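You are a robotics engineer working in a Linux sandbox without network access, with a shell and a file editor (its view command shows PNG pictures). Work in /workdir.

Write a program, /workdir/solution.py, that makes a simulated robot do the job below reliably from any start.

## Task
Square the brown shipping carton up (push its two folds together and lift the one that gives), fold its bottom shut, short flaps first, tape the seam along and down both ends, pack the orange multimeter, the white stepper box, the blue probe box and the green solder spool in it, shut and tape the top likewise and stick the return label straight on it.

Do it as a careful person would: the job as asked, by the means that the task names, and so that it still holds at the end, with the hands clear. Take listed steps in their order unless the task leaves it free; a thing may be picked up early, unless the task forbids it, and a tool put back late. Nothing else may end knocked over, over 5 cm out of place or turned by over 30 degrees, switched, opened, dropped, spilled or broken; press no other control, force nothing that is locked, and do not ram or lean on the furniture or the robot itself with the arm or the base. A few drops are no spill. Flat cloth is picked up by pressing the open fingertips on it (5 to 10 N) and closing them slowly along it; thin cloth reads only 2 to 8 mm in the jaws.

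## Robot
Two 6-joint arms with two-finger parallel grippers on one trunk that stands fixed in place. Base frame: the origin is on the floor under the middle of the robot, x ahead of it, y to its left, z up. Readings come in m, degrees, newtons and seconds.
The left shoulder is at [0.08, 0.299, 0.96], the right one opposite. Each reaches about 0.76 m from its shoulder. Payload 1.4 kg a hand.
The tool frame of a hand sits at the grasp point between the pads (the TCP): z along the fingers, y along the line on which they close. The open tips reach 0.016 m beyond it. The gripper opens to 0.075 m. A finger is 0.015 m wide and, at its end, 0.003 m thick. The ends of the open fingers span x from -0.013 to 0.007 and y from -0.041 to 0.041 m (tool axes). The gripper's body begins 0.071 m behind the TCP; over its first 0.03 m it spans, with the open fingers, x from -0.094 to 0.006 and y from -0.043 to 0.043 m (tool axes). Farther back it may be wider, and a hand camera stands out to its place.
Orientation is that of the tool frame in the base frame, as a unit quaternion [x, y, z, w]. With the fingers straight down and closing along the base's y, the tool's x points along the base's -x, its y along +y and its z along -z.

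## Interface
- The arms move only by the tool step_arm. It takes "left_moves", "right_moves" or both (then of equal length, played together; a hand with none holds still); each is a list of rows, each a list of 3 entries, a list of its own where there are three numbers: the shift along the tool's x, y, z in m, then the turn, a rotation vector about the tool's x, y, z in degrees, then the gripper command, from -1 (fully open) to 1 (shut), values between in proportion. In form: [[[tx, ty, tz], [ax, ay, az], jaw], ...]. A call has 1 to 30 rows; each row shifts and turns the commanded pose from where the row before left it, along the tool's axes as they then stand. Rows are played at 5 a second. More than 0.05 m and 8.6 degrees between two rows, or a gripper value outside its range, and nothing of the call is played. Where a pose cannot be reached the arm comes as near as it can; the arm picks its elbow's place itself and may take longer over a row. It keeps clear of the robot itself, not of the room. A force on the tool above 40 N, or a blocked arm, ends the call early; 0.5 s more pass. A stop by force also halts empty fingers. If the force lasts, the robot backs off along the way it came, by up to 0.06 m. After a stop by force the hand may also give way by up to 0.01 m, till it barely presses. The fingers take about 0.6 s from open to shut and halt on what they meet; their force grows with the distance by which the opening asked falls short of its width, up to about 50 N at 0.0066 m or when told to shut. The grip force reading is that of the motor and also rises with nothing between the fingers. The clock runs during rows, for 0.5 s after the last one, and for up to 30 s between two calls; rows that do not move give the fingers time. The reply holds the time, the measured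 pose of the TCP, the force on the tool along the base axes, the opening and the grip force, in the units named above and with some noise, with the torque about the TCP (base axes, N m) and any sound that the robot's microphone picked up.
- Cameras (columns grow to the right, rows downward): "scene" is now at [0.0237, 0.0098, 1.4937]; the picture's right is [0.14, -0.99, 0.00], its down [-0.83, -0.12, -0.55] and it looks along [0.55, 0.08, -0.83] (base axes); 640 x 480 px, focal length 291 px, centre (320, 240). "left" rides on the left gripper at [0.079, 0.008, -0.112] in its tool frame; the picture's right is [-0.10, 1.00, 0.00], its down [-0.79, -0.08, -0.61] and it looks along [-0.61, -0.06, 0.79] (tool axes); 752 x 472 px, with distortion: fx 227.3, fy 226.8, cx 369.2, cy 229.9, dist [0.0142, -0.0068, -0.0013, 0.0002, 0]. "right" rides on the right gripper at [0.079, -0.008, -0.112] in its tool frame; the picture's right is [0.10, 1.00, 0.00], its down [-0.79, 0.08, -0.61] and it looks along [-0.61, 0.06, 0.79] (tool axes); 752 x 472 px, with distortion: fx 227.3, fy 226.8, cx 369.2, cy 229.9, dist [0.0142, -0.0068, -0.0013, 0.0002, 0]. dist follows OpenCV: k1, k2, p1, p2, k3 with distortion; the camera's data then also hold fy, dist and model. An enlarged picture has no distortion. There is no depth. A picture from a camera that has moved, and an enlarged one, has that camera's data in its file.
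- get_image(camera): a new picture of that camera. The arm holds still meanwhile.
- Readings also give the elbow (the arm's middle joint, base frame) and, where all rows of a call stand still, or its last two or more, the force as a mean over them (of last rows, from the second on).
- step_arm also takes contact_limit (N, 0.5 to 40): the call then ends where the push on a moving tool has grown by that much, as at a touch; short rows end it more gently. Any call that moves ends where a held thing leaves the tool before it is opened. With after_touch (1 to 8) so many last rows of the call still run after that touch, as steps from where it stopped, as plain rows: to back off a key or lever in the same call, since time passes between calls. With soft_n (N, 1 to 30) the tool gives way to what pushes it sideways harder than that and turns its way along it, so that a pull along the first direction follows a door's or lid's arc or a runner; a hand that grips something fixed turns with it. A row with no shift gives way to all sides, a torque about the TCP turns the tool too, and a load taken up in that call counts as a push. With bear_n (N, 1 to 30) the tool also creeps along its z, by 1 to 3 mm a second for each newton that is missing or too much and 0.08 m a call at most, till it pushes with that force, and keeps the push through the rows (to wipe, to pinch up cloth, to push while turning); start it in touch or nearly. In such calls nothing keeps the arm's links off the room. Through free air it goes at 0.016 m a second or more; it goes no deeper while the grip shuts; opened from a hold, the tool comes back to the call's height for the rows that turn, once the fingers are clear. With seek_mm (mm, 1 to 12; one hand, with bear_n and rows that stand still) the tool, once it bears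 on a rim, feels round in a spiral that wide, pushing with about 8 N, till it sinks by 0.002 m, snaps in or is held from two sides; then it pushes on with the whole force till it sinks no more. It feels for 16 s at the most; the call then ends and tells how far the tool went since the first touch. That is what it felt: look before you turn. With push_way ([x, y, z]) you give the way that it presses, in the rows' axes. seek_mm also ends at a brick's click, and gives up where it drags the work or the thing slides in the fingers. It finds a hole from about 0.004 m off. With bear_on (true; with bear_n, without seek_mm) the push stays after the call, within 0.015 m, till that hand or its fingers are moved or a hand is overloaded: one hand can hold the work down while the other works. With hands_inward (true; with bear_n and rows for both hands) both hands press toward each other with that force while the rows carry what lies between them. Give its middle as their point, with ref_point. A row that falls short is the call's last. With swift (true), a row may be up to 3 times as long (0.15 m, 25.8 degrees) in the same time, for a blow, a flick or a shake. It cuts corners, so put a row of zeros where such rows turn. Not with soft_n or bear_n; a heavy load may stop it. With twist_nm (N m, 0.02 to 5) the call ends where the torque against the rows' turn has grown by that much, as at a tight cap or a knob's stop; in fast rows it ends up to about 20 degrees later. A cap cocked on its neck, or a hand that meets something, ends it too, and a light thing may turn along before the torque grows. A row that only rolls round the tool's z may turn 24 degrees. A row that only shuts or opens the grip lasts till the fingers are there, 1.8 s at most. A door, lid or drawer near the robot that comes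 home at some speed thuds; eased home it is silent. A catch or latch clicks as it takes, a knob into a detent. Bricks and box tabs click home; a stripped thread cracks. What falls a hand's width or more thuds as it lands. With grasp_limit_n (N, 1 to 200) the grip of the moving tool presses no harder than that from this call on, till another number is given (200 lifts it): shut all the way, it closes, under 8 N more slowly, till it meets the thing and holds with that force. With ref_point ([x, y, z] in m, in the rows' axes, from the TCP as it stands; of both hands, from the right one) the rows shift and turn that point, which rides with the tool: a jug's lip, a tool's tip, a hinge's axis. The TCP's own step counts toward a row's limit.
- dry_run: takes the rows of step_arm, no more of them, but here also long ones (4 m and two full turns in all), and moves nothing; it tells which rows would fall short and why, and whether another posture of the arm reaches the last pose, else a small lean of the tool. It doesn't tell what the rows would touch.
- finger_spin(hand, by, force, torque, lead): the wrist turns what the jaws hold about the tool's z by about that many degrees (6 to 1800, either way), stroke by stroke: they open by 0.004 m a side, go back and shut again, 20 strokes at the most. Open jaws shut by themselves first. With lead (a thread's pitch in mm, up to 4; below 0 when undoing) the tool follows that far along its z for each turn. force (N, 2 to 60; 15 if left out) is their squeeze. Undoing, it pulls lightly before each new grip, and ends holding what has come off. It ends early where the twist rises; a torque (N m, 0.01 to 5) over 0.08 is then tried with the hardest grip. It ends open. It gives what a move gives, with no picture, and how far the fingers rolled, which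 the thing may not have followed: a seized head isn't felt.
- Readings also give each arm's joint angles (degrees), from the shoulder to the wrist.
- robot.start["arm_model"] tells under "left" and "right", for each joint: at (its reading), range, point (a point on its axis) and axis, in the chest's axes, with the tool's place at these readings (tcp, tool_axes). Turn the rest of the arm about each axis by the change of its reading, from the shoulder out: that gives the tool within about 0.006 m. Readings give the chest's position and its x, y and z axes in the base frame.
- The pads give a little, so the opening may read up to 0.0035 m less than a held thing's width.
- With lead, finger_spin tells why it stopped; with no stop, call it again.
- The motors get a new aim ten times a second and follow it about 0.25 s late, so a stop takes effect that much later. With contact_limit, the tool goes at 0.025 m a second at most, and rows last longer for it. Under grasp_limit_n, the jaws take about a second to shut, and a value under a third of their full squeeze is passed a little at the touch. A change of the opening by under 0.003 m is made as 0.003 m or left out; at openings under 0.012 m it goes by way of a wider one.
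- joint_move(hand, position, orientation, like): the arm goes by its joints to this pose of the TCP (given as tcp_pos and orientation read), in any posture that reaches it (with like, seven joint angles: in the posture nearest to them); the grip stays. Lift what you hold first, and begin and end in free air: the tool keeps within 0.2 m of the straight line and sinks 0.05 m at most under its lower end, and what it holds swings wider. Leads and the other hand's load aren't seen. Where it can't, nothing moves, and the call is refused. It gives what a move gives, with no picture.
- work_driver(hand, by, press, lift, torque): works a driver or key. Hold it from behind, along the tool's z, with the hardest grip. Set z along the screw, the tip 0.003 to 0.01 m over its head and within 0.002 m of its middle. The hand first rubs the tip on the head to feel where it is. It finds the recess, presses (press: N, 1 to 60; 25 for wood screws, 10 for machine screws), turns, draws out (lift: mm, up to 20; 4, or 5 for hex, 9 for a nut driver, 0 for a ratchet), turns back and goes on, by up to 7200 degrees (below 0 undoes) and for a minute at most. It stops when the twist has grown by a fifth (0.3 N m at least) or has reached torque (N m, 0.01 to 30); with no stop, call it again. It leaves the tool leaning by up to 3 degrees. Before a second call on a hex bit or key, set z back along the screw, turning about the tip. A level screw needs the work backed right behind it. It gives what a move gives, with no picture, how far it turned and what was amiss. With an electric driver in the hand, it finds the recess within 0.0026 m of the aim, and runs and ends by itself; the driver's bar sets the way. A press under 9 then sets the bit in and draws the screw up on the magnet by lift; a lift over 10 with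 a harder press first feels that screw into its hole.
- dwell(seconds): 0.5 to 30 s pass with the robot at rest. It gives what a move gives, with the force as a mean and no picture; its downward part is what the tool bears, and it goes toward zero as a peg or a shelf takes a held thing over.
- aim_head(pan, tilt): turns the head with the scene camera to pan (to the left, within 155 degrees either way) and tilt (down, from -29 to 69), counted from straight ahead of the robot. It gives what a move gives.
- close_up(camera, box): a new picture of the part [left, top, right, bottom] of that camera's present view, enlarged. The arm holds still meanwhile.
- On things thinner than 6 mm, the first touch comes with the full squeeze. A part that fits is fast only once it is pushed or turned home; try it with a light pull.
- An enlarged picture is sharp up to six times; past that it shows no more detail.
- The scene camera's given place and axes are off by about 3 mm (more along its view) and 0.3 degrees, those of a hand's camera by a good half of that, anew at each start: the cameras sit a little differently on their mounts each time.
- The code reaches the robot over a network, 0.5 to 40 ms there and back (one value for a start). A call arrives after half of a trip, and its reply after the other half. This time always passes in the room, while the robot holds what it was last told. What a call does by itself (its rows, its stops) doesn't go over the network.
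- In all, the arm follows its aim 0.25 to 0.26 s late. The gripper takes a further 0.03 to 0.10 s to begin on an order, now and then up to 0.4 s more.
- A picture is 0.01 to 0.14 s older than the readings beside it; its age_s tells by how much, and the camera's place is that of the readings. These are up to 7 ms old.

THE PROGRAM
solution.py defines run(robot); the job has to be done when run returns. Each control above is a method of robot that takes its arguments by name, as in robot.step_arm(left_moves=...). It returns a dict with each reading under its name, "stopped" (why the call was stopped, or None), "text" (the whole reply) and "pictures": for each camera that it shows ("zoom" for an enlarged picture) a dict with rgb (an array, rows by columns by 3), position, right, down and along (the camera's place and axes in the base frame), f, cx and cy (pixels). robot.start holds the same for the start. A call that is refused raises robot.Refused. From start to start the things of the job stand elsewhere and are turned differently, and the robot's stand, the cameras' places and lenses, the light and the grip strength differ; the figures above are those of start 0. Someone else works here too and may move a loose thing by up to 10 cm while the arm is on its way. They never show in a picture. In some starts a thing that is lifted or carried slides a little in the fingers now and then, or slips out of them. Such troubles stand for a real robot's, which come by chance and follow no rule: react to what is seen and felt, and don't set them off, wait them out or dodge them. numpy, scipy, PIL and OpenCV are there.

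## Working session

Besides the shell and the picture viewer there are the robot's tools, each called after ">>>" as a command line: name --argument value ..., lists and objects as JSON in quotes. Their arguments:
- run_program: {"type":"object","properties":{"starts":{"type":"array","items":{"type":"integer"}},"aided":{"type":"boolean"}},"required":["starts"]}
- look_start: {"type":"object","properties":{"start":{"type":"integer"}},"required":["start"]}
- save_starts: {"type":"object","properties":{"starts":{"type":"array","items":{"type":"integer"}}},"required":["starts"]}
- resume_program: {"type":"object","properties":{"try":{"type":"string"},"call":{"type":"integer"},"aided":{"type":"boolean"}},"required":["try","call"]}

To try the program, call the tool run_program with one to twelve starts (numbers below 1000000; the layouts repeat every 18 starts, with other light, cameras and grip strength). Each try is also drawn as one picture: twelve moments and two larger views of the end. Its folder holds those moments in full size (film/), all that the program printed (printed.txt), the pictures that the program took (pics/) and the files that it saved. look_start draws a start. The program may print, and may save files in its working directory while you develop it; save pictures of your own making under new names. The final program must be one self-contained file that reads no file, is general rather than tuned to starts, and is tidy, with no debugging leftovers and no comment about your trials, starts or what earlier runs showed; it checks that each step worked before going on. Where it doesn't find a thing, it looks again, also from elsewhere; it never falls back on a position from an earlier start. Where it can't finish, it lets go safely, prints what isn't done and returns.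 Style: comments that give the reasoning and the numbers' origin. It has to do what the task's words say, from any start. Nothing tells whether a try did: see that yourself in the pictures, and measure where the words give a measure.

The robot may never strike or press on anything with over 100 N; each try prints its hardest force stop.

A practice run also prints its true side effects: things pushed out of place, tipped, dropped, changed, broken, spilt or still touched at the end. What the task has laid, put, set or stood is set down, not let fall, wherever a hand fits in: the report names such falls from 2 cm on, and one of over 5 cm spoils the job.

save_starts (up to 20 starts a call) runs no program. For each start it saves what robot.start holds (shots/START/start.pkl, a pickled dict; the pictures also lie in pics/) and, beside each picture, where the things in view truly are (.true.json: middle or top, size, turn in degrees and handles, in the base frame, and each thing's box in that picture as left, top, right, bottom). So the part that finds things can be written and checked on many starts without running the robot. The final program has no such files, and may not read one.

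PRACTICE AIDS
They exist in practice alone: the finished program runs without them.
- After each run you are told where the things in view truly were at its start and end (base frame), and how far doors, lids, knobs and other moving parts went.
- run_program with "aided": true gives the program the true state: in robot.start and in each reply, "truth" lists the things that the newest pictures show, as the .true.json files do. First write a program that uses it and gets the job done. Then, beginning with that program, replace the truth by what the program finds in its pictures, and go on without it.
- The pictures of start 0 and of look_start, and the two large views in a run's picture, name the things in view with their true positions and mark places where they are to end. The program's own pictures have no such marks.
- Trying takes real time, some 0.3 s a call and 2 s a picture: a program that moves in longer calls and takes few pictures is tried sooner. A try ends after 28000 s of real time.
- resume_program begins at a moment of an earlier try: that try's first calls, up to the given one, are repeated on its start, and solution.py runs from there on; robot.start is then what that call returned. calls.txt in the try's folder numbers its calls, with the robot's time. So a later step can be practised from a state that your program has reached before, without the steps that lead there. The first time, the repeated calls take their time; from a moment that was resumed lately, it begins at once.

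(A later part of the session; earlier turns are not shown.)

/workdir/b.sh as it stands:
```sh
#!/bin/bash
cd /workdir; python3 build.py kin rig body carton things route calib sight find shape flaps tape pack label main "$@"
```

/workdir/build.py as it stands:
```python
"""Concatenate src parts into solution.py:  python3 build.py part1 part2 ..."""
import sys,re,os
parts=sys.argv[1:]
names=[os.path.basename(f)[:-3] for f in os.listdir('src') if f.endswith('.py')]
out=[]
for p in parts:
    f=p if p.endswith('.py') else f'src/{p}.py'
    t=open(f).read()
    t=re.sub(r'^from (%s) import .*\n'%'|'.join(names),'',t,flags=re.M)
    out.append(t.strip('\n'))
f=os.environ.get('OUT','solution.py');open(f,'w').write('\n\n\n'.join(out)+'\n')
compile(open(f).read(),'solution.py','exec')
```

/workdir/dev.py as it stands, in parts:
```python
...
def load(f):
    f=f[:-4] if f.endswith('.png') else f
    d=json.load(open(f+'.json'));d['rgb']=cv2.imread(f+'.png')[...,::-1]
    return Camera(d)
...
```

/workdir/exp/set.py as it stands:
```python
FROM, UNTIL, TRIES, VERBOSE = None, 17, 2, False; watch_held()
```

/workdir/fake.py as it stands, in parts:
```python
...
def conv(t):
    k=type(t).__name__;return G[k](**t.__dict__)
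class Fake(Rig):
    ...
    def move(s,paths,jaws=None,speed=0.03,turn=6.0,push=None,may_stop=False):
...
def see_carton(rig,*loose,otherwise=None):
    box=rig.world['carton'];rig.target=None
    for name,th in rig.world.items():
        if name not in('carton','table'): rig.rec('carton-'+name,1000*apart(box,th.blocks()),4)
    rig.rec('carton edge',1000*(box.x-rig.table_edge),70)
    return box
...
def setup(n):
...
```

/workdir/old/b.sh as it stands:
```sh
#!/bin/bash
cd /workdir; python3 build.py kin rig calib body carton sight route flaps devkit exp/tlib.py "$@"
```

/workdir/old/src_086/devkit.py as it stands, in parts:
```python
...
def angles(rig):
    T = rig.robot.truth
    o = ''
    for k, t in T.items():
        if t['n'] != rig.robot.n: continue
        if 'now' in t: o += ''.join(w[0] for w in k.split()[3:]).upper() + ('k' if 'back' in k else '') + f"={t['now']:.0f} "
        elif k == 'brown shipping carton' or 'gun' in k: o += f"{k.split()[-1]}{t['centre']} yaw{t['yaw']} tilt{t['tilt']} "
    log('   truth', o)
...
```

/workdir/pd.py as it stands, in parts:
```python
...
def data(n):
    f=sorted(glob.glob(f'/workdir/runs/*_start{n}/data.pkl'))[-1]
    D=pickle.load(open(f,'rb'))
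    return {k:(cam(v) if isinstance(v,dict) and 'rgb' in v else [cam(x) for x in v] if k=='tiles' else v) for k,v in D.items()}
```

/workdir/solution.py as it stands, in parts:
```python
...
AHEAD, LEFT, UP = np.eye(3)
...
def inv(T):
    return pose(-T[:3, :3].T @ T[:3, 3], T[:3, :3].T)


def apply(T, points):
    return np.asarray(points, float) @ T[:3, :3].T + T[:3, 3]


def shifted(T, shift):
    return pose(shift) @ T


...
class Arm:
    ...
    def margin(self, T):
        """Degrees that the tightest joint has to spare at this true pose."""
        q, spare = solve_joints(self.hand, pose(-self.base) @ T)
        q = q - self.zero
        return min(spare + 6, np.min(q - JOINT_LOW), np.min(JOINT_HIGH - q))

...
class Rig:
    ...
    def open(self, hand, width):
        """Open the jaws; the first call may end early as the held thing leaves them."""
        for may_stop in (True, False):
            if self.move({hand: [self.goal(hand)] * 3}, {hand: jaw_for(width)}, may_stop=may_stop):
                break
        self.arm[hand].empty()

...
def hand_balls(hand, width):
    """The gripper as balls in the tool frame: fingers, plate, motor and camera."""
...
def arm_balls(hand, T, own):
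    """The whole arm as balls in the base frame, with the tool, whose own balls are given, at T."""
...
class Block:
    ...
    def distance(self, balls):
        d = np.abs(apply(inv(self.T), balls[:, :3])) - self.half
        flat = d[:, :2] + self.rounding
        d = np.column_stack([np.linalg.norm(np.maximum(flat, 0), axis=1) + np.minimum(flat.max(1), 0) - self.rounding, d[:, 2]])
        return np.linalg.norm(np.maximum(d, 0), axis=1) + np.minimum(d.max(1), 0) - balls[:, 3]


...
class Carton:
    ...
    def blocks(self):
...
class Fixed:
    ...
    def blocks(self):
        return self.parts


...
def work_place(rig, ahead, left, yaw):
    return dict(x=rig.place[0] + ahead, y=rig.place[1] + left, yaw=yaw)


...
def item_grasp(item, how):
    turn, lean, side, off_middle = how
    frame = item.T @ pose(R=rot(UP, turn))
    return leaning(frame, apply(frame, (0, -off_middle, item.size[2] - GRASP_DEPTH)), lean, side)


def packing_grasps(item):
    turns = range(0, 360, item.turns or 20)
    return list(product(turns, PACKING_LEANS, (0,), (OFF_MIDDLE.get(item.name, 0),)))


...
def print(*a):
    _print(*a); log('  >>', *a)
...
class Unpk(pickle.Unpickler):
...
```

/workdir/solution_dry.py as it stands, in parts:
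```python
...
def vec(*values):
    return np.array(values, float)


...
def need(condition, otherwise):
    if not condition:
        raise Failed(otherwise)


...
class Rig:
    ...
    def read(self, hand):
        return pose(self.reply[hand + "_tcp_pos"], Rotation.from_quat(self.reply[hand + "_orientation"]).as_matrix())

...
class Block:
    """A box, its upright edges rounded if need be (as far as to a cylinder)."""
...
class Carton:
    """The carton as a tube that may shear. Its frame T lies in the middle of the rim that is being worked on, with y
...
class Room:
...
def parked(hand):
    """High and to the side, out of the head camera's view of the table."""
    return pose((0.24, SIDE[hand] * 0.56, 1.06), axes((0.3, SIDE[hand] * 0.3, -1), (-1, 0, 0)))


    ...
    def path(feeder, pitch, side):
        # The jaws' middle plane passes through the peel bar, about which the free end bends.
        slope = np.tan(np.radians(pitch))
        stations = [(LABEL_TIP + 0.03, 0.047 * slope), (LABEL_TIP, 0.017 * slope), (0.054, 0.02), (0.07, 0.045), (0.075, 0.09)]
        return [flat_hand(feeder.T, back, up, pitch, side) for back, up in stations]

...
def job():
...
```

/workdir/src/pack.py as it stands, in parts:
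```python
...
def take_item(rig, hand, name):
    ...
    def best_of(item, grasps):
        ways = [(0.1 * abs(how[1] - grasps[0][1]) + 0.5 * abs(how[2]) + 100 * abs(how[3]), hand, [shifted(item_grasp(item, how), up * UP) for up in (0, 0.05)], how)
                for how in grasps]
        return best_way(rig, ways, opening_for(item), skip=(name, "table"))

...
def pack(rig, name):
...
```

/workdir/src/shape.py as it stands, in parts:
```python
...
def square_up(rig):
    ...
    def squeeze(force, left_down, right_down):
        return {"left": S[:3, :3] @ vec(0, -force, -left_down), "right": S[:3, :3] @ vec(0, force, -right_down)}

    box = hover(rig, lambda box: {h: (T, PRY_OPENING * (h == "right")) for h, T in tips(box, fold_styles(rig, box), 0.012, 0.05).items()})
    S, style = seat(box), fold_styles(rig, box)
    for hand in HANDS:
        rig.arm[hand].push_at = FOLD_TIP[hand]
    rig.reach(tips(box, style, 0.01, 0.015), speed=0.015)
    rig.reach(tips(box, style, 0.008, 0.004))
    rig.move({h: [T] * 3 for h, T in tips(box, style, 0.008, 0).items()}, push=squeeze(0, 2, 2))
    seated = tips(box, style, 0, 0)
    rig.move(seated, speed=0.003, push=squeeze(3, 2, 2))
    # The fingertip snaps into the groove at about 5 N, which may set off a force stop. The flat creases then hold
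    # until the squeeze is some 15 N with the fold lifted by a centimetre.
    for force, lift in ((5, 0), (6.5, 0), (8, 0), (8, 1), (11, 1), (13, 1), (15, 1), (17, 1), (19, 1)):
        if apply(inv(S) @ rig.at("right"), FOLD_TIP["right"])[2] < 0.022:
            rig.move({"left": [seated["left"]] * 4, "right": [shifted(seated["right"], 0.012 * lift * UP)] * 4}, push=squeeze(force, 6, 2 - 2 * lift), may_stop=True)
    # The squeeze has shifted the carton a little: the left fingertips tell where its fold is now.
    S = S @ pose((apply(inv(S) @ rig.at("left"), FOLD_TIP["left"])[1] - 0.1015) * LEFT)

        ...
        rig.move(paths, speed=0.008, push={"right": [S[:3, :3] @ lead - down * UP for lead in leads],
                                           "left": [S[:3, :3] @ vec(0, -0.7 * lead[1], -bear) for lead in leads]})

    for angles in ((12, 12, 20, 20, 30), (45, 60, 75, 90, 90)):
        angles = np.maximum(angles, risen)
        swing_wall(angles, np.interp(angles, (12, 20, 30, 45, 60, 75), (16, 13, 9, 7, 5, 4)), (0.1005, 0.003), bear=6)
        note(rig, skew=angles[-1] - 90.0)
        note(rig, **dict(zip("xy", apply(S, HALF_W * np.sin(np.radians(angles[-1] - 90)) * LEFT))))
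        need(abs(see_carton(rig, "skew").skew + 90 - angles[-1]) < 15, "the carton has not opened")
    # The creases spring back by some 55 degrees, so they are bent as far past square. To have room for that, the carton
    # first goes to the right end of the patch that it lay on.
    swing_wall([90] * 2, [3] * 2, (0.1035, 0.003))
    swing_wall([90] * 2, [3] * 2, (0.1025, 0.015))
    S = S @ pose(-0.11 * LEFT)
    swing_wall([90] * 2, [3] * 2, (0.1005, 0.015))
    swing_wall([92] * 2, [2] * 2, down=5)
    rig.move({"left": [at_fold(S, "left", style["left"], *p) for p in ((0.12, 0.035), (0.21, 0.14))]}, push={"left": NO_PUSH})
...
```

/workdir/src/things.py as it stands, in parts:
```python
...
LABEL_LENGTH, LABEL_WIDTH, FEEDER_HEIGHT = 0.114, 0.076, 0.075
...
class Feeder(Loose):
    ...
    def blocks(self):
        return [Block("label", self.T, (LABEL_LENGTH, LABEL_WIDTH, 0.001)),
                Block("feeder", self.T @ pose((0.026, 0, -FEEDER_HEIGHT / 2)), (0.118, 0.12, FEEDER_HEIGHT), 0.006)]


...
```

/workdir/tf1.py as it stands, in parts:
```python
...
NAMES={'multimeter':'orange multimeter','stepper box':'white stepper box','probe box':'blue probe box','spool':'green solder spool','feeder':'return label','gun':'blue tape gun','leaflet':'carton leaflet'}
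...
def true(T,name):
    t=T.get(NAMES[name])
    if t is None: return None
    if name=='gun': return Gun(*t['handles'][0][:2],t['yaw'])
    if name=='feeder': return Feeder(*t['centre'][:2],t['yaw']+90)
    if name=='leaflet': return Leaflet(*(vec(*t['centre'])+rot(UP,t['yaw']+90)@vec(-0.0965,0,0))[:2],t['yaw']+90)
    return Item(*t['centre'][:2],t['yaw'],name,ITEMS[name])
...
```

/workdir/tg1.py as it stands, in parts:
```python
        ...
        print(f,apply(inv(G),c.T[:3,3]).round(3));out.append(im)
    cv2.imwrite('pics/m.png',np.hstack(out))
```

```bash
cd /workdir && cat src/label.py src/main.py src/devkit.py; cat d.sh ll.sh
```

```text
from pack import *

# The fingertips take 13 mm of the label's free end; on the carton it lies this far to the far side of the seam.
LABEL_TIP, LABEL_OFFSET = 0.044, 0.028
# A level hand is beyond the wrist's range, and its lower finger would lie on the carton.
LABEL_PITCH = 22


def flat_hand(frame, back, up, pitch, side):
    """Jaws one above the other, pointing along the frame's x and pitched down, their tips back from its origin."""
    R = frame[:3, :3] @ rot(LEFT, pitch) @ axes(AHEAD, side * LEFT)
    return pose(apply(frame, (-back, 0, up)) - R @ vec(-0.0015, 0, 0.016), R)


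def label_spot(box):
    return box.T @ pose((LABEL_OFFSET, 0, CARD / 2), rot(UP, -90))


def take_label(rig):
    """Pinch the end that juts out of the feeder and peel the label off upwards. Tells the camera's side."""
    def path(feeder, pitch, side):
        # The jaws' middle plane passes through the peel bar, about which the free end bends.
        slope = np.tan(np.radians(pitch))
        stations = [(LABEL_TIP + 0.03, 0.047 * slope), (LABEL_TIP, 0.017 * slope), (0.054, 0.02), (0.07, 0.045), (0.075, 0.09)]
        return [flat_hand(feeder.T, back, up, pitch, side) for back, up in stations]

    chosen = []

    def before(feeder):
        ways = [(0.5 * (pitch - LABEL_PITCH) + side, "left", path(feeder, pitch, side), (pitch, side)) for pitch, side in product(range(LABEL_PITCH, 44, 3), (-1, 1))]
        chosen.append(best_way(rig, ways, 0.03, skip=("feeder",), enough=(8, 0.012)))
        need(chosen[-1], "the label cannot be reached")
        return shifted(path(feeder, *chosen[-1])[0], 0.02 * UP)

    find(rig, "feeder")
    poses = path(come_over(rig, "left", "feeder", before, 0.03), *chosen[-1])
    rig.reach({"left": poses[0]}, speed=0.015)
    rig.reach({"left": poses[1]}, speed=0.008)
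    rig.shut("left")
    rig.move({"left": poses[2:]}, speed=0.006)
    side = chosen[-1][1]
    rig.arm["left"].hold("label", [Block("label", pose((0.004, 0, -0.03), rot(LEFT, 35)), (0.1, LABEL_WIDTH, 0.01))], flat_hand(np.eye(4), LABEL_TIP, 0, LABEL_PITCH, side))
    return side


def see_held_label(rig, frame):
    return np.eye(4)


def label_turn(rig):
    box = rig.world["carton"]
    label = Feeder(*label_spot(box)[:2, 3], box.yaw - 90)
    label.height = WALL + CARD
    return 0.0


def stick_label(rig):
    """Lower the label until its drooping end sticks, roll the rest down, hold it, draw the finger out and press it on."""
    def fingers(along, z):
        return leaning(box.T, apply(label_spot(box), (along, 0, z)), *style)

    def dab(along):
        rig.move({"right": fingers(along, 0.012)}, speed=0.015, push={"right": NO_PUSH})
        rig.reach({"right": fingers(along, 0.005)}, within=0.003)
        rig.move({"right": [fingers(along, 0)] * 4}, speed=0.005, push={"right": -6 * UP})

    side = take_label(rig)
    see_carton(rig)
    box = hover(rig, lambda box: {"left": (flat_hand(label_spot(box), 0.027, 0.085, LABEL_PITCH, side), 0.0)})
    rig.settle("left")
    # The label may sit askew in the jaws: the hand is put off by as much the other way.
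    spot = label_spot(box) @ inv(see_held_label(rig, label_spot(box) @ pose((LABEL_TIP - 0.027, 0, 0))))

    def holding(back, up):
        return flat_hand(spot, back, up, LABEL_PITCH, side)

    # The droop shortens the label by 17 mm, which the hand gives back as it comes down.
    rig.reach({"left": [holding(0.027, 0.085), holding(0.027, 0.068)]}, speed=0.008)
    rig.reach({"left": [holding(0.027, 0.055), holding(0.034, 0.04), holding(0.04, 0.025), holding(LABEL_TIP, 0.007)]}, speed=0.005)
    rig.arm["left"].empty()
    stations = (0.02, 0.035, 0.049, 0.005, -0.01, -0.024, -0.037, -0.05)
    ways = []
    for style in product((-25, -15, -35), (-10, -20, 0, -30), (180, 0)):
        ways.append((0.1 * abs(style[0] + 25) + 0.2 * abs(style[1]), "right", [fingers(along, z) for along, z in ((0.049, 0.04), (0.049, 0), (0, 0))], style))
    style = best_way(rig, ways, 0.05, skip=("carton",))
    need(style, "the right hand cannot press the label")
    rig.arm["right"].push_at = TIP
    travel(rig, "right", fingers(stations[0], 0.04), jaw_for(0.05))
    dab(stations[0])
    rig.open("left", 0.006)
    rig.move({"left": [holding(0.06, 0.011), holding(0.08, 0.02)]}, speed=0.004)
    rig.move({"left": holding(0.1, 0.08)})
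    park(rig, "left")
    for last, along in zip(stations, stations[1:]):
        rig.move({"right": [fingers(last, 0.004), fingers(last, 0.012)]}, speed=0.008, push={"right": NO_PUSH})
        dab(along)
    lift_off(rig, "right", 0.06 * UP)
    park(rig, "right")
    print("the label is %.1f degrees off the seam" % label_turn(rig))
from label import *


def touch_table(rig):
    """The cameras leave the heights a few millimetres off: each hand feels for the table near the carton."""
    heights = {}
    for hand in HANDS:
        def finger(x, y, z):
            return tool((x, y, TABLE + z), (0.2, 0, -1))

        places = [(x, SIDE[hand] * y) for x, y in product(np.arange(0.3, 0.6, 0.025), np.arange(0, 0.45, 0.025)) if on_table(rig, x, SIDE[hand] * y, 0.02)]
        place = best_way(rig, [(30 * np.hypot(x - 0.45, y), hand, [finger(x, y, 0)], (x, y)) for x, y in places], skip=("table",), enough=(12, 0.02))
        need(place, "the %s hand finds no bare table" % hand)
        travel(rig, hand, finger(*place, 0.05), SHUT)
        rig.reach({hand: finger(*place, 0.012)})
        rig.move({hand: [finger(*place, -0.008)] * 2}, speed=0.003, push={hand: -3 * UP})
        heights[hand] = apply(rig.at(hand), TIP)[2] - TABLE
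        rig.move({hand: finger(*place, 0.05)}, push={hand: NO_PUSH})
        park(rig, hand)
    mean = np.mean(list(heights.values()))
    rig.shift_frame(-mean * UP)
    for hand, height in heights.items():
        rig.arm[hand].base = rig.arm[hand].base + (mean - height) * UP


def get_bearings(rig):
    for hand in HANDS:
        rig.swing(hand, parked(hand))
    rig.reply = rig.robot.aim_head(pan=0, tilt=52)
    rig.overview = rig.look("scene")
    tiles = [look_at(rig, point, 0.29) for point in ((0.62, 0.36, 0.78), (0.62, 0.05, 0.8), (0.62, -0.3, 0.78))]
    need(calibrate(rig, tiles, survey(rig))[0] < 1, "the cameras and the arms do not agree")
    find_all(rig)


def find_all(rig):
    rig.overview = rig.look("scene")
    survey_table(rig)
    leaflet = find_anywhere(rig, "leaflet", Leaflet(0, 0, 0), lambda x, y: on_table(rig, x, y, 0.25), 15)
    # Its drawings have the carton's colour.
    rig.drawings = grown((tint(rig, rig.overview, "card", None) > 0) & painted(rig.overview, [(leaflet.blocks()[0], 1)]), 1)
    find_anywhere(rig, "carton", Carton(0, 0, 0, -88, lying=True), lambda x, y: on_table(rig, x, y, 0.03), 45)
    for name in ("gun", "feeder", *ITEMS):
        find(rig, name)
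    choose_place(rig)


def choose_place(rig):
    # The carton is worked on as near as lets it stand wholly on the table, and a little to the right for the gun's sake.
    rig.place = np.clip(rig.table_edge + 0.125, 0.445, 0.47), -0.03


def clear_hands(rig):
    """After a mishap: let go of the carton, set down what is carried, and take both hands away."""
    for hand in HANDS:
        arm = rig.arm[hand]
        if arm.held in ("gun", *ITEMS) and rig.width(hand) < 0.01:
            arm.empty()
        if not np.allclose(rig.goal(hand), parked(hand), atol=0.01):
            rig.press({hand: NO_PUSH}, may_stop=True)
            if arm.jaw == SHUT and not arm.held and rig.width(hand) > 0.001:
                rig.open(hand, min(MAX_OPENING, rig.width(hand) + 0.02))
            rig.move({hand: shifted(rig.goal(hand), 0.05 * UP - 0.03 * rig.goal(hand)[:3, 2])}, speed=0.012, may_stop=True)
    for hand in sorted(HANDS, key=lambda hand: bool(rig.arm[hand].held)):
        if rig.arm[hand].held == "gun":
            put_gun(rig, gun_rest(rig))
        elif rig.arm[hand].held in ITEMS:
            lay_ready(rig, hand, *rig.carried)
        park(rig, hand)


def shut_top_short_flaps(rig):
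    if rig.world["carton"].left < 45:
        turn_open_carton(rig, work_place(rig, -0.015, 0.03, 0.0))
    shut_short_flaps(rig)


def job():
    def shutting(end):
        return [("crease the %s's long flaps" % end, shut_long_flaps), ("tape the " + end, tape_seam)]

    return [("feel for the table", touch_table), ("square the carton up", square_up), ("stand it up, bottom on top", stand_up),
            ("lay the tape gun ready", lay_gun_ready), ("fold the bottom's short flaps", shut_short_flaps), *shutting("bottom"),
            ("tip the carton over", tip_over), ("stand it on its bottom", stand_up),
            *[("pack the " + name, partial(pack, name=name)) for name in ITEMS],
            ("fold the top's short flaps", shut_top_short_flaps), *shutting("top"),
            ("stick the label on", stick_label), ("put the tape gun back", put_gun_back)]


def attempt(rig, step, tries=3):
    """Every step starts from what it sees, so after a mishap it can simply be begun again."""
    for left in reversed(range(tries)):
        try:
            look_round(rig)
            return step(rig)
        except Failed as mishap:
            print("mishap:", mishap)
            clear_hands(rig)
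            if not left:
                raise


def run(robot):
    rig, steps = Rig(robot), job()
    try:
        get_bearings(rig)
        while steps:
            attempt(rig, steps[0][1])
            del steps[0]
        print("done")
    except (Failed, robot.Refused) as reason:
        print("stopped because %s; not done: %s" % (reason, "; ".join(name for name, _ in steps)))
from main import *
import pickle, os, json, time, traceback
np.set_printoptions(precision=3, suppress=True, linewidth=170)
FROM, UNTIL, TRIES, SNAPS, VERBOSE = None, 99, 3, True, False
def log(*a):
    with open('log.txt', 'a') as f:
        f.write(' '.join(str(round(float(x), 4) if isinstance(x, (float, np.floating)) else x) for x in a) + '\n')
_print = print
def print(*a):
    _print(*a); log('  >>', *a)
class Counted:
    def __init__(self, robot, n=0, truth=None):
        self._r, self.n, self.start, self.Refused, self.truth = robot, n, robot.start, robot.Refused, truth or {}
        self._note(robot.start)
    def _note(self, r):
        for t in r.get('truth', []) or []:
            old = self.truth.get(t['name'])
            self.truth[t['name']] = dict(t, n=self.n)
    def __getattr__(self, name):
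        f = getattr(self._r, name)
        def call(**kw):
            self.n += 1
            r = f(**kw); self._note(r)
            if r.get('stopped'): log('  STOPPED call', self.n, where(), r['stopped'][:110])
            for line in r.get('text', '').split('\n'):
                if any(w in line.lower() for w in ('sound', 'short', 'heard', 'out of reach')) and name != 'dry_run' and (VERBOSE or line.strip(' ,').replace('rip', '').strip(' ,') != 'heard:'): log('  NOTE', self.n, where(), line[:60])
            return r
        return call
def where():
    skip = ('call', 'where', 'move', 'reach', 'settle', 'press', 'attempt', 'run', 'trial', '<lambda>', '<module>', 'wrapped', 'snap', 'log_step')
    return '/'.join([f'{x.name}:{x.lineno}' for x in traceback.extract_stack() if x.filename == where.__code__.co_filename and x.name not in skip][-2:])
class Pk(pickle.Pickler):
    def persistent_id(self, o): return o.__name__ if isinstance(o, type) and globals().get(o.__name__) is o and o.__module__ == Pk.__module__ else None
class Unpk(pickle.Unpickler):
    def persistent_load(self, n): return globals()[n]
def checkpoint(name, rig):
    robot, rig.robot = rig.robot, None
    with open(f'ck_{name}.pkl', 'wb') as f: Pk(f).dump(dict(n=robot.n, truth=robot.truth, rig=rig))
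    rig.robot = robot
def restore(robot, run, name):
    d = Unpk(open(f'/workdir/runs/{run}/ck_{name}.pkl', 'rb')).load()
    d['rig'].robot = Counted(robot, d['n'], d['truth'])
    d['rig'].__dict__.setdefault('heard', '')
    return d['rig']
def save(c, name):
    cv2.imwrite(f's_{name}.png', c.rgb[..., ::-1]); json.dump(dict(K=c.K.tolist(), T=c.T.tolist()), open(f's_{name}.json', 'w'))
    return c
def snap(rig, name, centre=None, half=0.2):
    if centre is None: centre = middle(rig.world['carton'])[:3, 3]
    return save(look_at(rig, np.asarray(centre, float), half), f'{rig.robot.n:04d}_{name}')
def hsnap(rig, name, hand):
    return save(rig.look(hand), f'{rig.robot.n:04d}_{name}')
def show(rig, label, hands=HANDS):
    log('   ', label, f'[{rig.robot.n}]', *[f"{h[0]}: p{rig.at(h)[:3,3]} miss{(rig.miss(h)*1000).round(1)} F{rig.force(h).round(0)} w{rig.width(h)}" for h in hands])
def true_carton(rig):
    o = ''
    for k, t in rig.robot.truth.items():
        if t['n'] != rig.robot.n: continue
        if 'now' in t and 'carton' in k and (abs(t['now']) > 3 or 'wall' in k) and k.split()[3:] not in (['back', 'wall'], ['right', 'wall']):
            o += ''.join(w[0] for w in k.split()[3:]).upper().replace('F', 'f', 1 * ('front' in k))[:2] + f"={t['now']:.0f} "
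        elif k == 'brown shipping carton': o = f"{t['centre']} y{t['yaw']:.0f} t{t['tilt']} " + o
    return o
def brief(b):
    if isinstance(b, Carton): return f"({b.x:.3f} {b.y:.3f} {b.yaw:.1f}) sk{b.skew:.1f}{' lying' * b.lying} f{b.far:.0f} n{b.near:.0f}"
    return f"({b.x:.3f} {b.y:.3f} {b.yaw:.1f})"
_see_carton = see_carton
def see_carton(rig, *a, **k):
    before = rig.world['carton']; b = _see_carton(rig, *a, **k)
    if VERBOSE or not same_place(before, b, 0.015): log('    see', rig.robot.n, where(), brief(before), '->', brief(b), '|', true_carton(rig))
    return b
_clear_hands = clear_hands
def clear_hands(rig):
    show(rig, 'at mishap'); snap(rig, 'mishap', half=0.26)
    for h in HANDS:
        if not np.allclose(rig.goal(h), parked(h), atol=0.01): hsnap(rig, 'mishap_' + h, h)
    log('    ', true_carton(rig))
    if TRIES == 1: raise Stop
    _clear_hands(rig)
class Stop(Exception): pass
def after(rig, i): pass
def trial(robot):
    steps, first = job(), 0
    if FROM: rig, first = restore(robot, *FROM), int(FROM[1])
    else:
        rig = Rig(Counted(robot)); get_bearings(rig)
        log('found', {k: brief(v) for k, v in rig.world.items() if hasattr(v, 'x')}, 'edge', rig.table_edge)
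    for i, (name, step) in list(enumerate(steps))[first:UNTIL + 1]:
        checkpoint(str(i), rig); log(f'== {i} {name} [call {rig.robot.n} t {rig.reply["t"]:.0f}]')
        attempt(rig, step, TRIES)
        if SNAPS and i: snap(rig, f'step{i}'); log('    ', brief(rig.world['carton']), '|', true_carton(rig))
        after(rig, i)
    checkpoint(str(i + 1), rig); log(f'== end [call {rig.robot.n} t {rig.reply["t"]:.0f}]')
def run(robot):
    try: trial(robot)
    except Stop: pass
    except Failed as e: log('FAILED:', e)
    except Exception: log(traceback.format_exc()[-1500:])
def trace(*names, rows=False):
    """log forces after each move made directly by these functions"""
    plain = Rig.move
    def wrapped(self, paths, *a, **k):
        ok = plain(self, paths, *a, **k)
        w = where()
        if any(n in w.split('/')[-1] for n in names) and not any(x.name == 'settle' for x in traceback.extract_stack()):
            log('   ', w.split('/')[-1], f'[{self.robot.n}]', *[f"{h[0]}: tip{apply(self.at(h), self.arm[h].push_at)} miss{(self.miss(h)*1000).round(0)} F{self.force(h).round(0)}" for h in paths])
        return ok
    Rig.move = wrapped
def trace_local(*names):
    """like trace, in the carton's frame, with the force from the servo lag"""
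    plain = Rig.move
    def wrapped(self, paths, *a, **k):
        ok = plain(self, paths, *a, **k)
        w = where()
        if any(n in w.split('/')[-1] for n in names) and not any(x.name == 'settle' for x in traceback.extract_stack()):
            C = self.world['carton'].T; R = C[:3, :3].T
            log('   ', w.split('/')[0][-4:], f'[{self.robot.n}]', *[f"{h[0]}: at{(1000*apply(inv(C) @ self.at(h), self.arm[h].push_at)).round(0)} miss{(R@self.miss(h)*1000).round(0)} F{(R@self.force(h)).round(0)}" for h in paths])
        return ok
    Rig.move = wrapped
def film(*names, half=0.22):
    """a picture after each move made directly by these functions"""
    plain = Rig.move
    def wrapped(self, paths, *a, **k):
        ok = plain(self, paths, *a, **k)
        w = where().split('/')[-1]
        if any(n in w for n in names) and not any(x.name == 'settle' for x in traceback.extract_stack()):
            snap(self, w.replace(':', ''), half=half)
            log('   ', w, f'[{self.robot.n}]', true_carton(self), *[f"{h[0]}: tip{apply(self.at(h), self.arm[h].push_at)} miss{(self.miss(h)*1000).round(0)} F{self.force(h).round(0)}" for h in paths])
        return ok
    Rig.move = wrapped
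def trace_lag(*names):
    plain = Rig.move
    def wrapped(self, paths, *a, **k):
        aims = {h: self.arm[h].aim for h in paths}
        try: return plain(self, paths, *a, **k)
        finally:
            w = where()
            if any(n in w for n in names):
                def d(h):
                    g = inv(self.read(h)) @ self.arm[h].aim
                    return f"{h[0]}: lag{self.lag(h).round(0)} {1000*np.linalg.norm(g[:3,3]):.0f}mm {np.linalg.norm(rotvec(g[:3,:3])):.0f}d"
                log('   ', w.split('/')[0][-4:], f'[{self.robot.n}]', *[d(h) for h in paths])
    Rig.move = wrapped

def in_hand(rig, hand, label):
    """log the true pose of the held thing in the tool frame, and keep pictures"""
    arm = rig.arm[hand]; T = rig.at(hand)
    snap(rig, 'held_' + label, T[:3, 3], 0.2 if label != 'gun' else 0.3)
    for k, t in rig.robot.truth.items():
        if t['n'] == rig.robot.n and arm.held in k and 'feeder' not in k:
            log('   held', label, rig.robot.n, (1000 * apply(inv(T), t['centre'])).round(0), 'yaw', t['yaw'], 'tilt', t.get('tilt'), 'w', rig.width(hand))
    hsnap(rig, 'heldhand_' + label, hand)
    pickle.dump(dict(T=T, grasp=arm.grasp, w=rig.width(hand), grey=rig.grey, box=rig.world['carton'].__dict__), open(f's_{rig.robot.n:04d}_{label}.pkl', 'wb'))
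def watch_held():
    global see_held_gun, see_held_label, still_held, set_down, see_again
    g, l, st, sd, sa = see_held_gun, see_held_label, still_held, set_down, see_again
    def see_held_gun(rig):
        in_hand(rig, 'right', 'gun'); return g(rig)
    def see_held_label(rig, *a):
        in_hand(rig, 'left', 'label'); return l(rig, *a)
    def set_down(rig, hand, item, *a):
        in_hand(rig, hand, item.name.split()[0]); return sd(rig, hand, item, *a)
    def see_again(rig, name, cam=None):
        before = rig.world[name]; ok = sa(rig, name, cam)
        if 'go_down_on' in where().split('/')[-1] and (not ok or not same_place(before, rig.world[name], 0.004)) or ok and np.hypot(before.x - rig.world[name].x, before.y - rig.world[name].y) > 0.015:
            log('   again', name, rig.robot.n, where().split('/')[-1], brief(before), brief(rig.world[name]) if ok else 'unseen')
        return ok
#!/bin/bash
# ./d.sh 'python settings' [extra files]: dev build
cd /workdir; echo "$1" > exp/set.py; shift; ./b.sh devkit "$@" exp/set.py
#!/bin/bash
# ./ll.sh N: compact logs of the last N runs (step lines folded)
for d in $(ls -d /workdir/runs/* | tail -${1:-1}); do echo "## $d"; python3 - $d/log.txt <<'P'
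import sys,re
try: L=open(sys.argv[1]).read().split('\n')
except Exception as e: print(e); sys.exit()
out=[];head=None
for i,l in enumerate(L):
    l=re.sub(r'/see_carton:\d*','',l); l=re.sub(r'\. ',' ',l); l=re.sub(r' +',' ',l).replace('[ ','[').replace('.]',']')
    if l.startswith('found') or not l.strip(): continue
    if l.startswith('=='):
        m=re.match(r'== (\w+).*\[call (\d+) t (\d+)',l); head=f"={m[1]}@{m[2]}" if m else l
        if m and m[1]=='end': print(head,'t',m[3]); 
        continue
    if re.match(r' \(0\.\d+ .*\|',l) and (i+1<len(L) and L[i+1].startswith('==')): continue
    if 'heard: snap' in l and 'roll' in l and '-v' not in sys.argv: l=' snap@'+l.split()[2]
    if head: print(head); head=None
    print(l[:170])
P
done
```

```bash
cd /workdir && ls runs/115_start25/pics | awk -F_ '$1>=497 && $1<=552' | grep png | tr '\n' ' '; echo; python3 - <<'E'
import sys; sys.path.insert(0,'/workdir')
E
grep -n "found" runs/115_start25/log.txt | cut -c1-500; sed -n 497,550p runs/115_start25/calls.txt | cut -c1-60 | tr '\n' ';' | cut -c1-2000; cat dry.sh
```

```text
508_zoom.png 511_zoom.png 526_zoom.png 527_zoom.png 528_zoom.png 529_zoom.png 530_zoom.png 533_zoom.png 547_zoom.png 548_zoom.png 549_zoom.png 550_zoom.png 551_zoom.png 552_zoom.png 
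1:found {'leaflet': '(0.606 -0.000 0.2)', 'carton': '(0.434 -0.001 0.6) sk-88.0 lying f0 n0', 'gun': '(0.374 -0.340 10.3)', 'feeder': '(0.542 0.311 0.6)', 'multimeter': '(0.372 0.244 78.0)', 'stepper box': '(0.367 0.456 -34.6)', 'probe box': '(0.334 0.369 59.5)', 'spool': '(0.446 -0.450 0.0)'} edge 0.254
497 954.3 s close_up;498 954.3 s close_up;499 955.1 s close_up;500 955.6 s close_up;501 955.9 s close_up;502 964.6 s step_arm;503 965.7 s step_arm;504 965.7 s close_up;505 967.7 s step_arm;506 968.8 s step_arm;507 969.9 s step_arm;508 971.0 s step_arm;509 973.0 s step_arm;510 973.9 s step_arm;511 978.4 s step_arm;512 979.5 s step_arm;513 980.7 s step_arm;514 981.8 s step_arm;515 981.8 s close_up;516 982.9 s step_arm;517 984.2 s step_arm;518 985.5 s step_arm;519 993.8 s step_arm;520 994.5 s step_arm;521 994.5 s close_up;522 1001.2 s step_arm;523 1002.3 s step_arm;524 1003.5 s step_arm;525 1003.5 s get_image;526 1005.9 s step_arm;527 1007.0 s step_arm;528 1008.2 s step_arm;529 1009.3 s step_arm;530 1010.4 s step_arm;531 1011.5 s step_arm;532 1011.5 s get_image;533 1014.0 s step_arm;534 1015.1 s step_arm;535 1016.2 s step_arm;536 1017.3 s step_arm;537 1018.4 s step_arm;538 1018.4 s get_image;539 1020.6 s step_arm;540 1022.0 s step_arm;541 1029.9 s step_arm;542 1030.8 s step_arm;543 1030.8 s close_up;544 1032.5 s step_arm;545 1033.7 s step_arm;546 1034.8 s step_arm;547 1035.9 s step_arm;548 1038.2 s step_arm;549 1038.2 s close_up;550 1038.2 s get_image;
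#!/bin/bash
cd /workdir; OUT=solution_dry.py ./b.sh && OMP_NUM_THREADS=1 OPENBLAS_NUM_THREADS=1 python3 fake.py "$@"
```

```bash
cd /workdir && ./d.sh 'pass' && cat > tl1.py <<'E'
import solution as S
from solution import *
import pickle
d=Unpk(open('runs/115_start25/ck_9.pkl','rb')).load(); rig=d['rig']
item=rig.world['multimeter']; f=rig.world['feeder']
print(f, d['truth'].keys())
for k,t in d['truth'].items():
    if 'label' in k or 'feeder' in k: print(k,t)
rig.world['carton']=replace(rig.world['carton'],**work_place(rig,-0.005,0.015,-37.))
for how in packing_grasps(item):
    T=item_grasp(item,how)
    out=[]
    for up in (0,0.01,0.02,0.03,0.04,0.05,0.06):
        P=shifted(T,up*UP); b=arm_balls('left',P,hand_balls('left',0.075))
        dist=f.blocks()[0].distance(b); i=dist.argmin()
        out.append((round(1000*dist[i]),apply(inv(P),b[i,:3]).round(3)))
    print(how,round(rig.arm['left'].margin(T)),out[0],[o[0] for o in out])
E
python3 tl1.py; ls runs/115_start25/*.png | sed 's/.*\///' | tr '\n' ' '
```

```text
Feeder(x=np.float64(0.5454637400724084), y=np.float64(0.3126650911425456), yaw=np.float64(0.49674053724977874)) dict_keys(['brown shipping carton', 'orange multimeter', 'brown shipping carton inside', 'white stepper box', 'blue probe box', 'green solder spool', 'return label', 'brown shipping carton back bottom flap', 'white sleeve', 'label feeder', 'brown shipping carton front bottom flap', 'brown shipping carton back wall', 'brown shipping carton left bottom flap', 'brown shipping carton left wall', 'ball castor', 'digit tube', 'red thumb nut', 'lithium cell', 'parts rack', 'drive wheel', 'brown shipping carton left top flap', 'brown shipping carton front top flap', 'brown shipping carton back top flap', 'carton leaflet', 'blue tape gun', 'tube rack',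 'brown shipping carton right wall', 'brown shipping carton right bottom flap', 'brown shipping carton right top flap'])
return label {'name': 'return label', 'centre': [0.547, 0.31, 0.815], 'size': [0.076, 0.114, 0.0], 'yaw': -90.0, 'tilt': 0, 'foot_top_z': [0.814, 0.816], 'n': 497}
label feeder {'name': 'label feeder', 'centre': [0.573, 0.31, 0.777], 'size': [0.12, 0.118, 0.075], 'yaw': -90.0, 'tilt': 0, 'foot_top_z': [0.74, 0.815], 'n': 259}
(0, -14, 0, 0) 29 (3, array([-0.095,  0.06 , -0.071])) [3, 1, 8, 17, 27, 37, 47]
(0, -12, 0, 0) 32 (0, array([-0.095,  0.059, -0.063])) [0, 2, 12, 21, 31, 41, 50]
(0, -17, 0, 0) 25 (0, array([-0.084,  0.06 , -0.071])) [0, 0, 3, 12, 21, 31, 41]
(180, -14, 0, 0) -58 (110, array([ 0.005, -0.05 , -0.024])) [110, 109, 107, 105, 103, 102, 102]
(180, -12, 0, 0) -58 (107, array([ 0.081,  0.008, -0.121])) [107, 108, 106, 105, 103, 102, 102]
(180, -17, 0, 0) -58 (112, array([ 0.005, -0.048, -0.015])) [112, 110, 107, 105, 103, 102, 102]
film.png s_0142_mishap.png s_0143_mishap_left.png s_0144_mishap_right.png s_0186_step1.png s_0208_step2.png s_0223_held_gun.png s_0224_heldhand_gun.png s_0230_step3.png s_0285_step4.png s_0309_mishap.png s_0310_mishap_left.png s_0311_mishap_right.png s_0370_step5.png s_0394_held_gun.png s_0395_heldhand_gun.png s_0430_held_gun.png s_0431_heldhand_gun.png s_0438_step6.png s_0477_step7.png s_0497_step8.png s_0549_held_multimeter.png s_0550_heldhand_multimeter.png s_0562_step9.png s_0583_held_stepper.png s_0584_heldhand_stepper.png s_0596_step10.png s_0620_held_probe.png s_0621_heldhand_probe.png s_0632_step11.png s_0673_held_spool.png s_0674_heldhand_spool.png s_0686_step12.png s_0767_step13.png s_0810_step14.png s_0839_held_gun.png s_0840_heldhand_gun.png s_0875_held_gun.png s_0876_heldhand_gun.png s_0883_step15.png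 s_0890_mishap.png s_0895_mishap.png 
```

```bash
cd /workdir && python3 - <<'E'
import re
def sub(f,a,b):
    s=open(f).read(); assert a in s,(f,a); open(f,'w').write(s.replace(a,b))
sub('src/things.py','''        return [Block("label", self.T, (LABEL_LENGTH, LABEL_WIDTH, 0.001)),
''','''        # The label comes off on whatever brushes it, so it counts as a centimetre larger all round.
        return [Block("label", self.T, vec(LABEL_LENGTH, LABEL_WIDTH, 0) + 0.02),
''')
sub('src/pack.py','for up in (0, 0.05)], how)','for up in (0, 0.015, 0.03, 0.055)], how)')
sub('src/shape.py','rig.move(seated, speed=0.003, push=squeeze(3, 2, 2))','rig.move(seated, speed=0.003, push=squeeze(3, 2, 2), may_stop=True)')
sub('src/shape.py','need(abs(see_carton(rig, "skew").skew + 90 - angles[-1]) < 15,','need(see_carton(rig, "skew").skew + 90 > angles[-1] - 15,')
E
wc -l fake.py; tail -32 fake.py
```

```text
87 fake.py
def slide(rig,hand,place):
    box=rig.world['carton']
    for sh in (0.25,0.5,0.75):
        for name,th in rig.world.items():
            if name not in('carton','table'): rig.rec('slide-'+name,1000*apart(between(box,place,sh),th.blocks()),4)
    return _slide(rig,hand,place)
G.update(see_carton=see_carton,carton_moved=lambda rig:False,find=lambda rig,n:rig.world[n],come_over=come_over,slide=slide,look_round=lambda rig:None,see_again=lambda *a:False,
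         see_held_label=lambda rig,*a:np.eye(4),see_held_gun=lambda rig:rig.arm['right'].grasp,label_turn=lambda rig:0.0,tape_seen=lambda rig:True,print=lambda *a:None,in_carton=lambda *a:True)
def setup(n):
    D=data(n);st=Still(D);tf1.survey_table(st);g=Fake();T=D['truth']
    g.overview=G['Camera'].__new__(G['Camera']);g.overview.__dict__.update(D['overview'].__dict__);survey_table(g)
    g.table_edge=round(g.table_edge/0.05)*0.05-0.004
    for name in NAMES:
        t=true(T,name)
        if t is None: t=tf1.spot(st,D['tiles'][1],'leaflet',tf1.Leaflet(0.5,0.02,0),0.27,lambda x,y:tf1.on_table(st,x,y,0.25),15)[0]
        if name=='gun': t.x+=0.004;t.y+=0.003
        t.x-=0.004;g.world[name]=conv(t)
    f=T['brown shipping carton'];c=vec(*f['centre'])+rot(UP,f['yaw']+90)@vec(0,-0.0768,0)
    g.world['carton']=Carton(c[0]-0.004,c[1],f['yaw']+90,-88,lying=True);choose_place(g);return g
def dry(n,only=None):
    g=setup(n);t0=time.time();out=[]
    for name,step in job():
        g.step=name
        try: step(g)
        except Failed as e:
            out.append(f'  FAILED {name}: {e}');break
    by={}
    for (a,b,c),v in g.notes.items(): by.setdefault(a,[]).append(f'{b}:{c}={v:.0f}')
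    return f'{n} edge {g.table_edge:.2f} {time.time()-t0:.0f}s\n'+'\n'.join([f'  {a}: '+', '.join(v) for a,v in by.items()]+out)
if __name__=='__main__':
    from multiprocessing import Pool
    for o in Pool(2).imap(dry,[int(a) for a in sys.argv[1:]] or range(18,36)): print(o,flush=True)
```

```bash
cd /workdir && OUT=solution_dry.py ./b.sh && cat > dry_pack.py <<'E'
from fake import *
def one(n):
    g=setup(n); out=[]
    g.world['carton']=Carton(**work_place(g,-0.005,0.015,-37.),under=90); g.world.pop('gun')
    g.arm['left'].goal=g.arm['left'].aim=parked('left'); g.arm['right'].goal=g.arm['right'].aim=parked('right')
    lr=G['lay_ready']
    def lay(rig,hand,item,how): out.append(f'  regrasp {item.name} {how}'); lr(rig,hand,item,how)
    G['lay_ready']=lay
    for name,step in job()[9:13]:
        g.step=name
        try: step(g)
        except Failed as e: out.append(f'  FAILED {name}: {e}');break
    G['lay_ready']=lr
    by={}
    for (a,b,c),v in g.notes.items():
        if 'carton' not in c and 'set_down' not in b and 'pack' not in b: by.setdefault(a[9:],[]).append(f'{b}:{c}={v:.0f}')
    return f'{n}\n'+'\n'.join([f'  {a}: '+', '.join(v) for a,v in by.items()]+out)
if __name__=='__main__':
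    from multiprocessing import Pool
    for o in Pool(2).imap(one,[int(a) for a in sys.argv[1:]] or range(18,36)): print(o,flush=True)
E
time OMP_NUM_THREADS=1 OPENBLAS_NUM_THREADS=1 python3 dry_pack.py 2>&1 | cut -c1-200
```

```text
18
  regrasp probe box (0, 0, 15, 0.0175)
19
  regrasp multimeter (0, 20, 0, 0)
  regrasp stepper box (90, 0, 0, 0)
  regrasp probe box (180, 20, 0, -0.0175)
20
  FAILED pack the probe box: the probe box cannot be reached
21
  regrasp probe box (180, 0, 0, 0)
22
  probe box: lay_ready1933/travel737:l feeder=-5
  regrasp probe box (180, 30, 0, -0.0175)
23
  regrasp multimeter (0, 0, 15, 0.0275)
24

25
  regrasp multimeter (0, 10, 0, 0)
26
  regrasp multimeter (0, 0, 8, 0)
27
  regrasp probe box (180, 20, 0, -0.0175)
28
  regrasp multimeter (180, 10, 0, 0)
  regrasp probe box (0, 10, 0, 0)
29
  probe box: lay_ready1933/travel737:l feeder=-3
  regrasp probe box (180, 0, 8, 0.0175)
30
  regrasp probe box (0, 30, 0, 0)
31
  regrasp multimeter (180, 20, 0, 0)
  regrasp probe box (0, 30, 0, 0)
32
  regrasp multimeter (0, 10, 0, 0)
  regrasp probe box (0, 30, 0, 0)
33
  regrasp probe box (180, 10, 0, 0)
34
  regrasp stepper box (90, 0, 0, 0)
  regrasp probe box (180, 0, 0, 0)
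35
  regrasp probe box (0, 0, 0, 0)
real	3m38.687s
user	6m46.813s
sys	0m0.541s
```

```bash
cd /workdir && cat > tl2.py <<'E'
from fake import *
import cv2
ims=[]
for n in range(18,36):
    D=data(n);T=D['truth']
    im=np.full((250,230,3),255,np.uint8)
    def px(p): return np.int32(np.column_stack([(0.56-p[:,1])*500,(0.7-p[:,0])*500]))
    for name in NAMES:
        t=true(T,name)
        if t is None or name=='gun': continue
        t=conv(t)
        for b in t.blocks():
            col={'multimeter':(0,120,255),'stepper box':(120,120,120),'probe box':(255,80,0),'spool':(0,160,0)}.get(name,(0,0,0))
            cv2.polylines(im,[cv2.convexHull(px(b.corners))],True,col,1)
    cv2.circle(im,tuple(px(np.array([[0.22,0.3]]))[0].tolist()),3,(0,0,255),-1)
    cv2.putText(im,str(n),(2,14),0,0.5,(0,0,0)); cv2.rectangle(im,(0,0),(229,249),(200,200,200)); ims.append(im)
cv2.imwrite('pics/m.png',np.vstack([np.hstack(ims[i:i+6]) for i in (0,6,12)]))
E
python3 tl2.py
```

```text
(no output)
```

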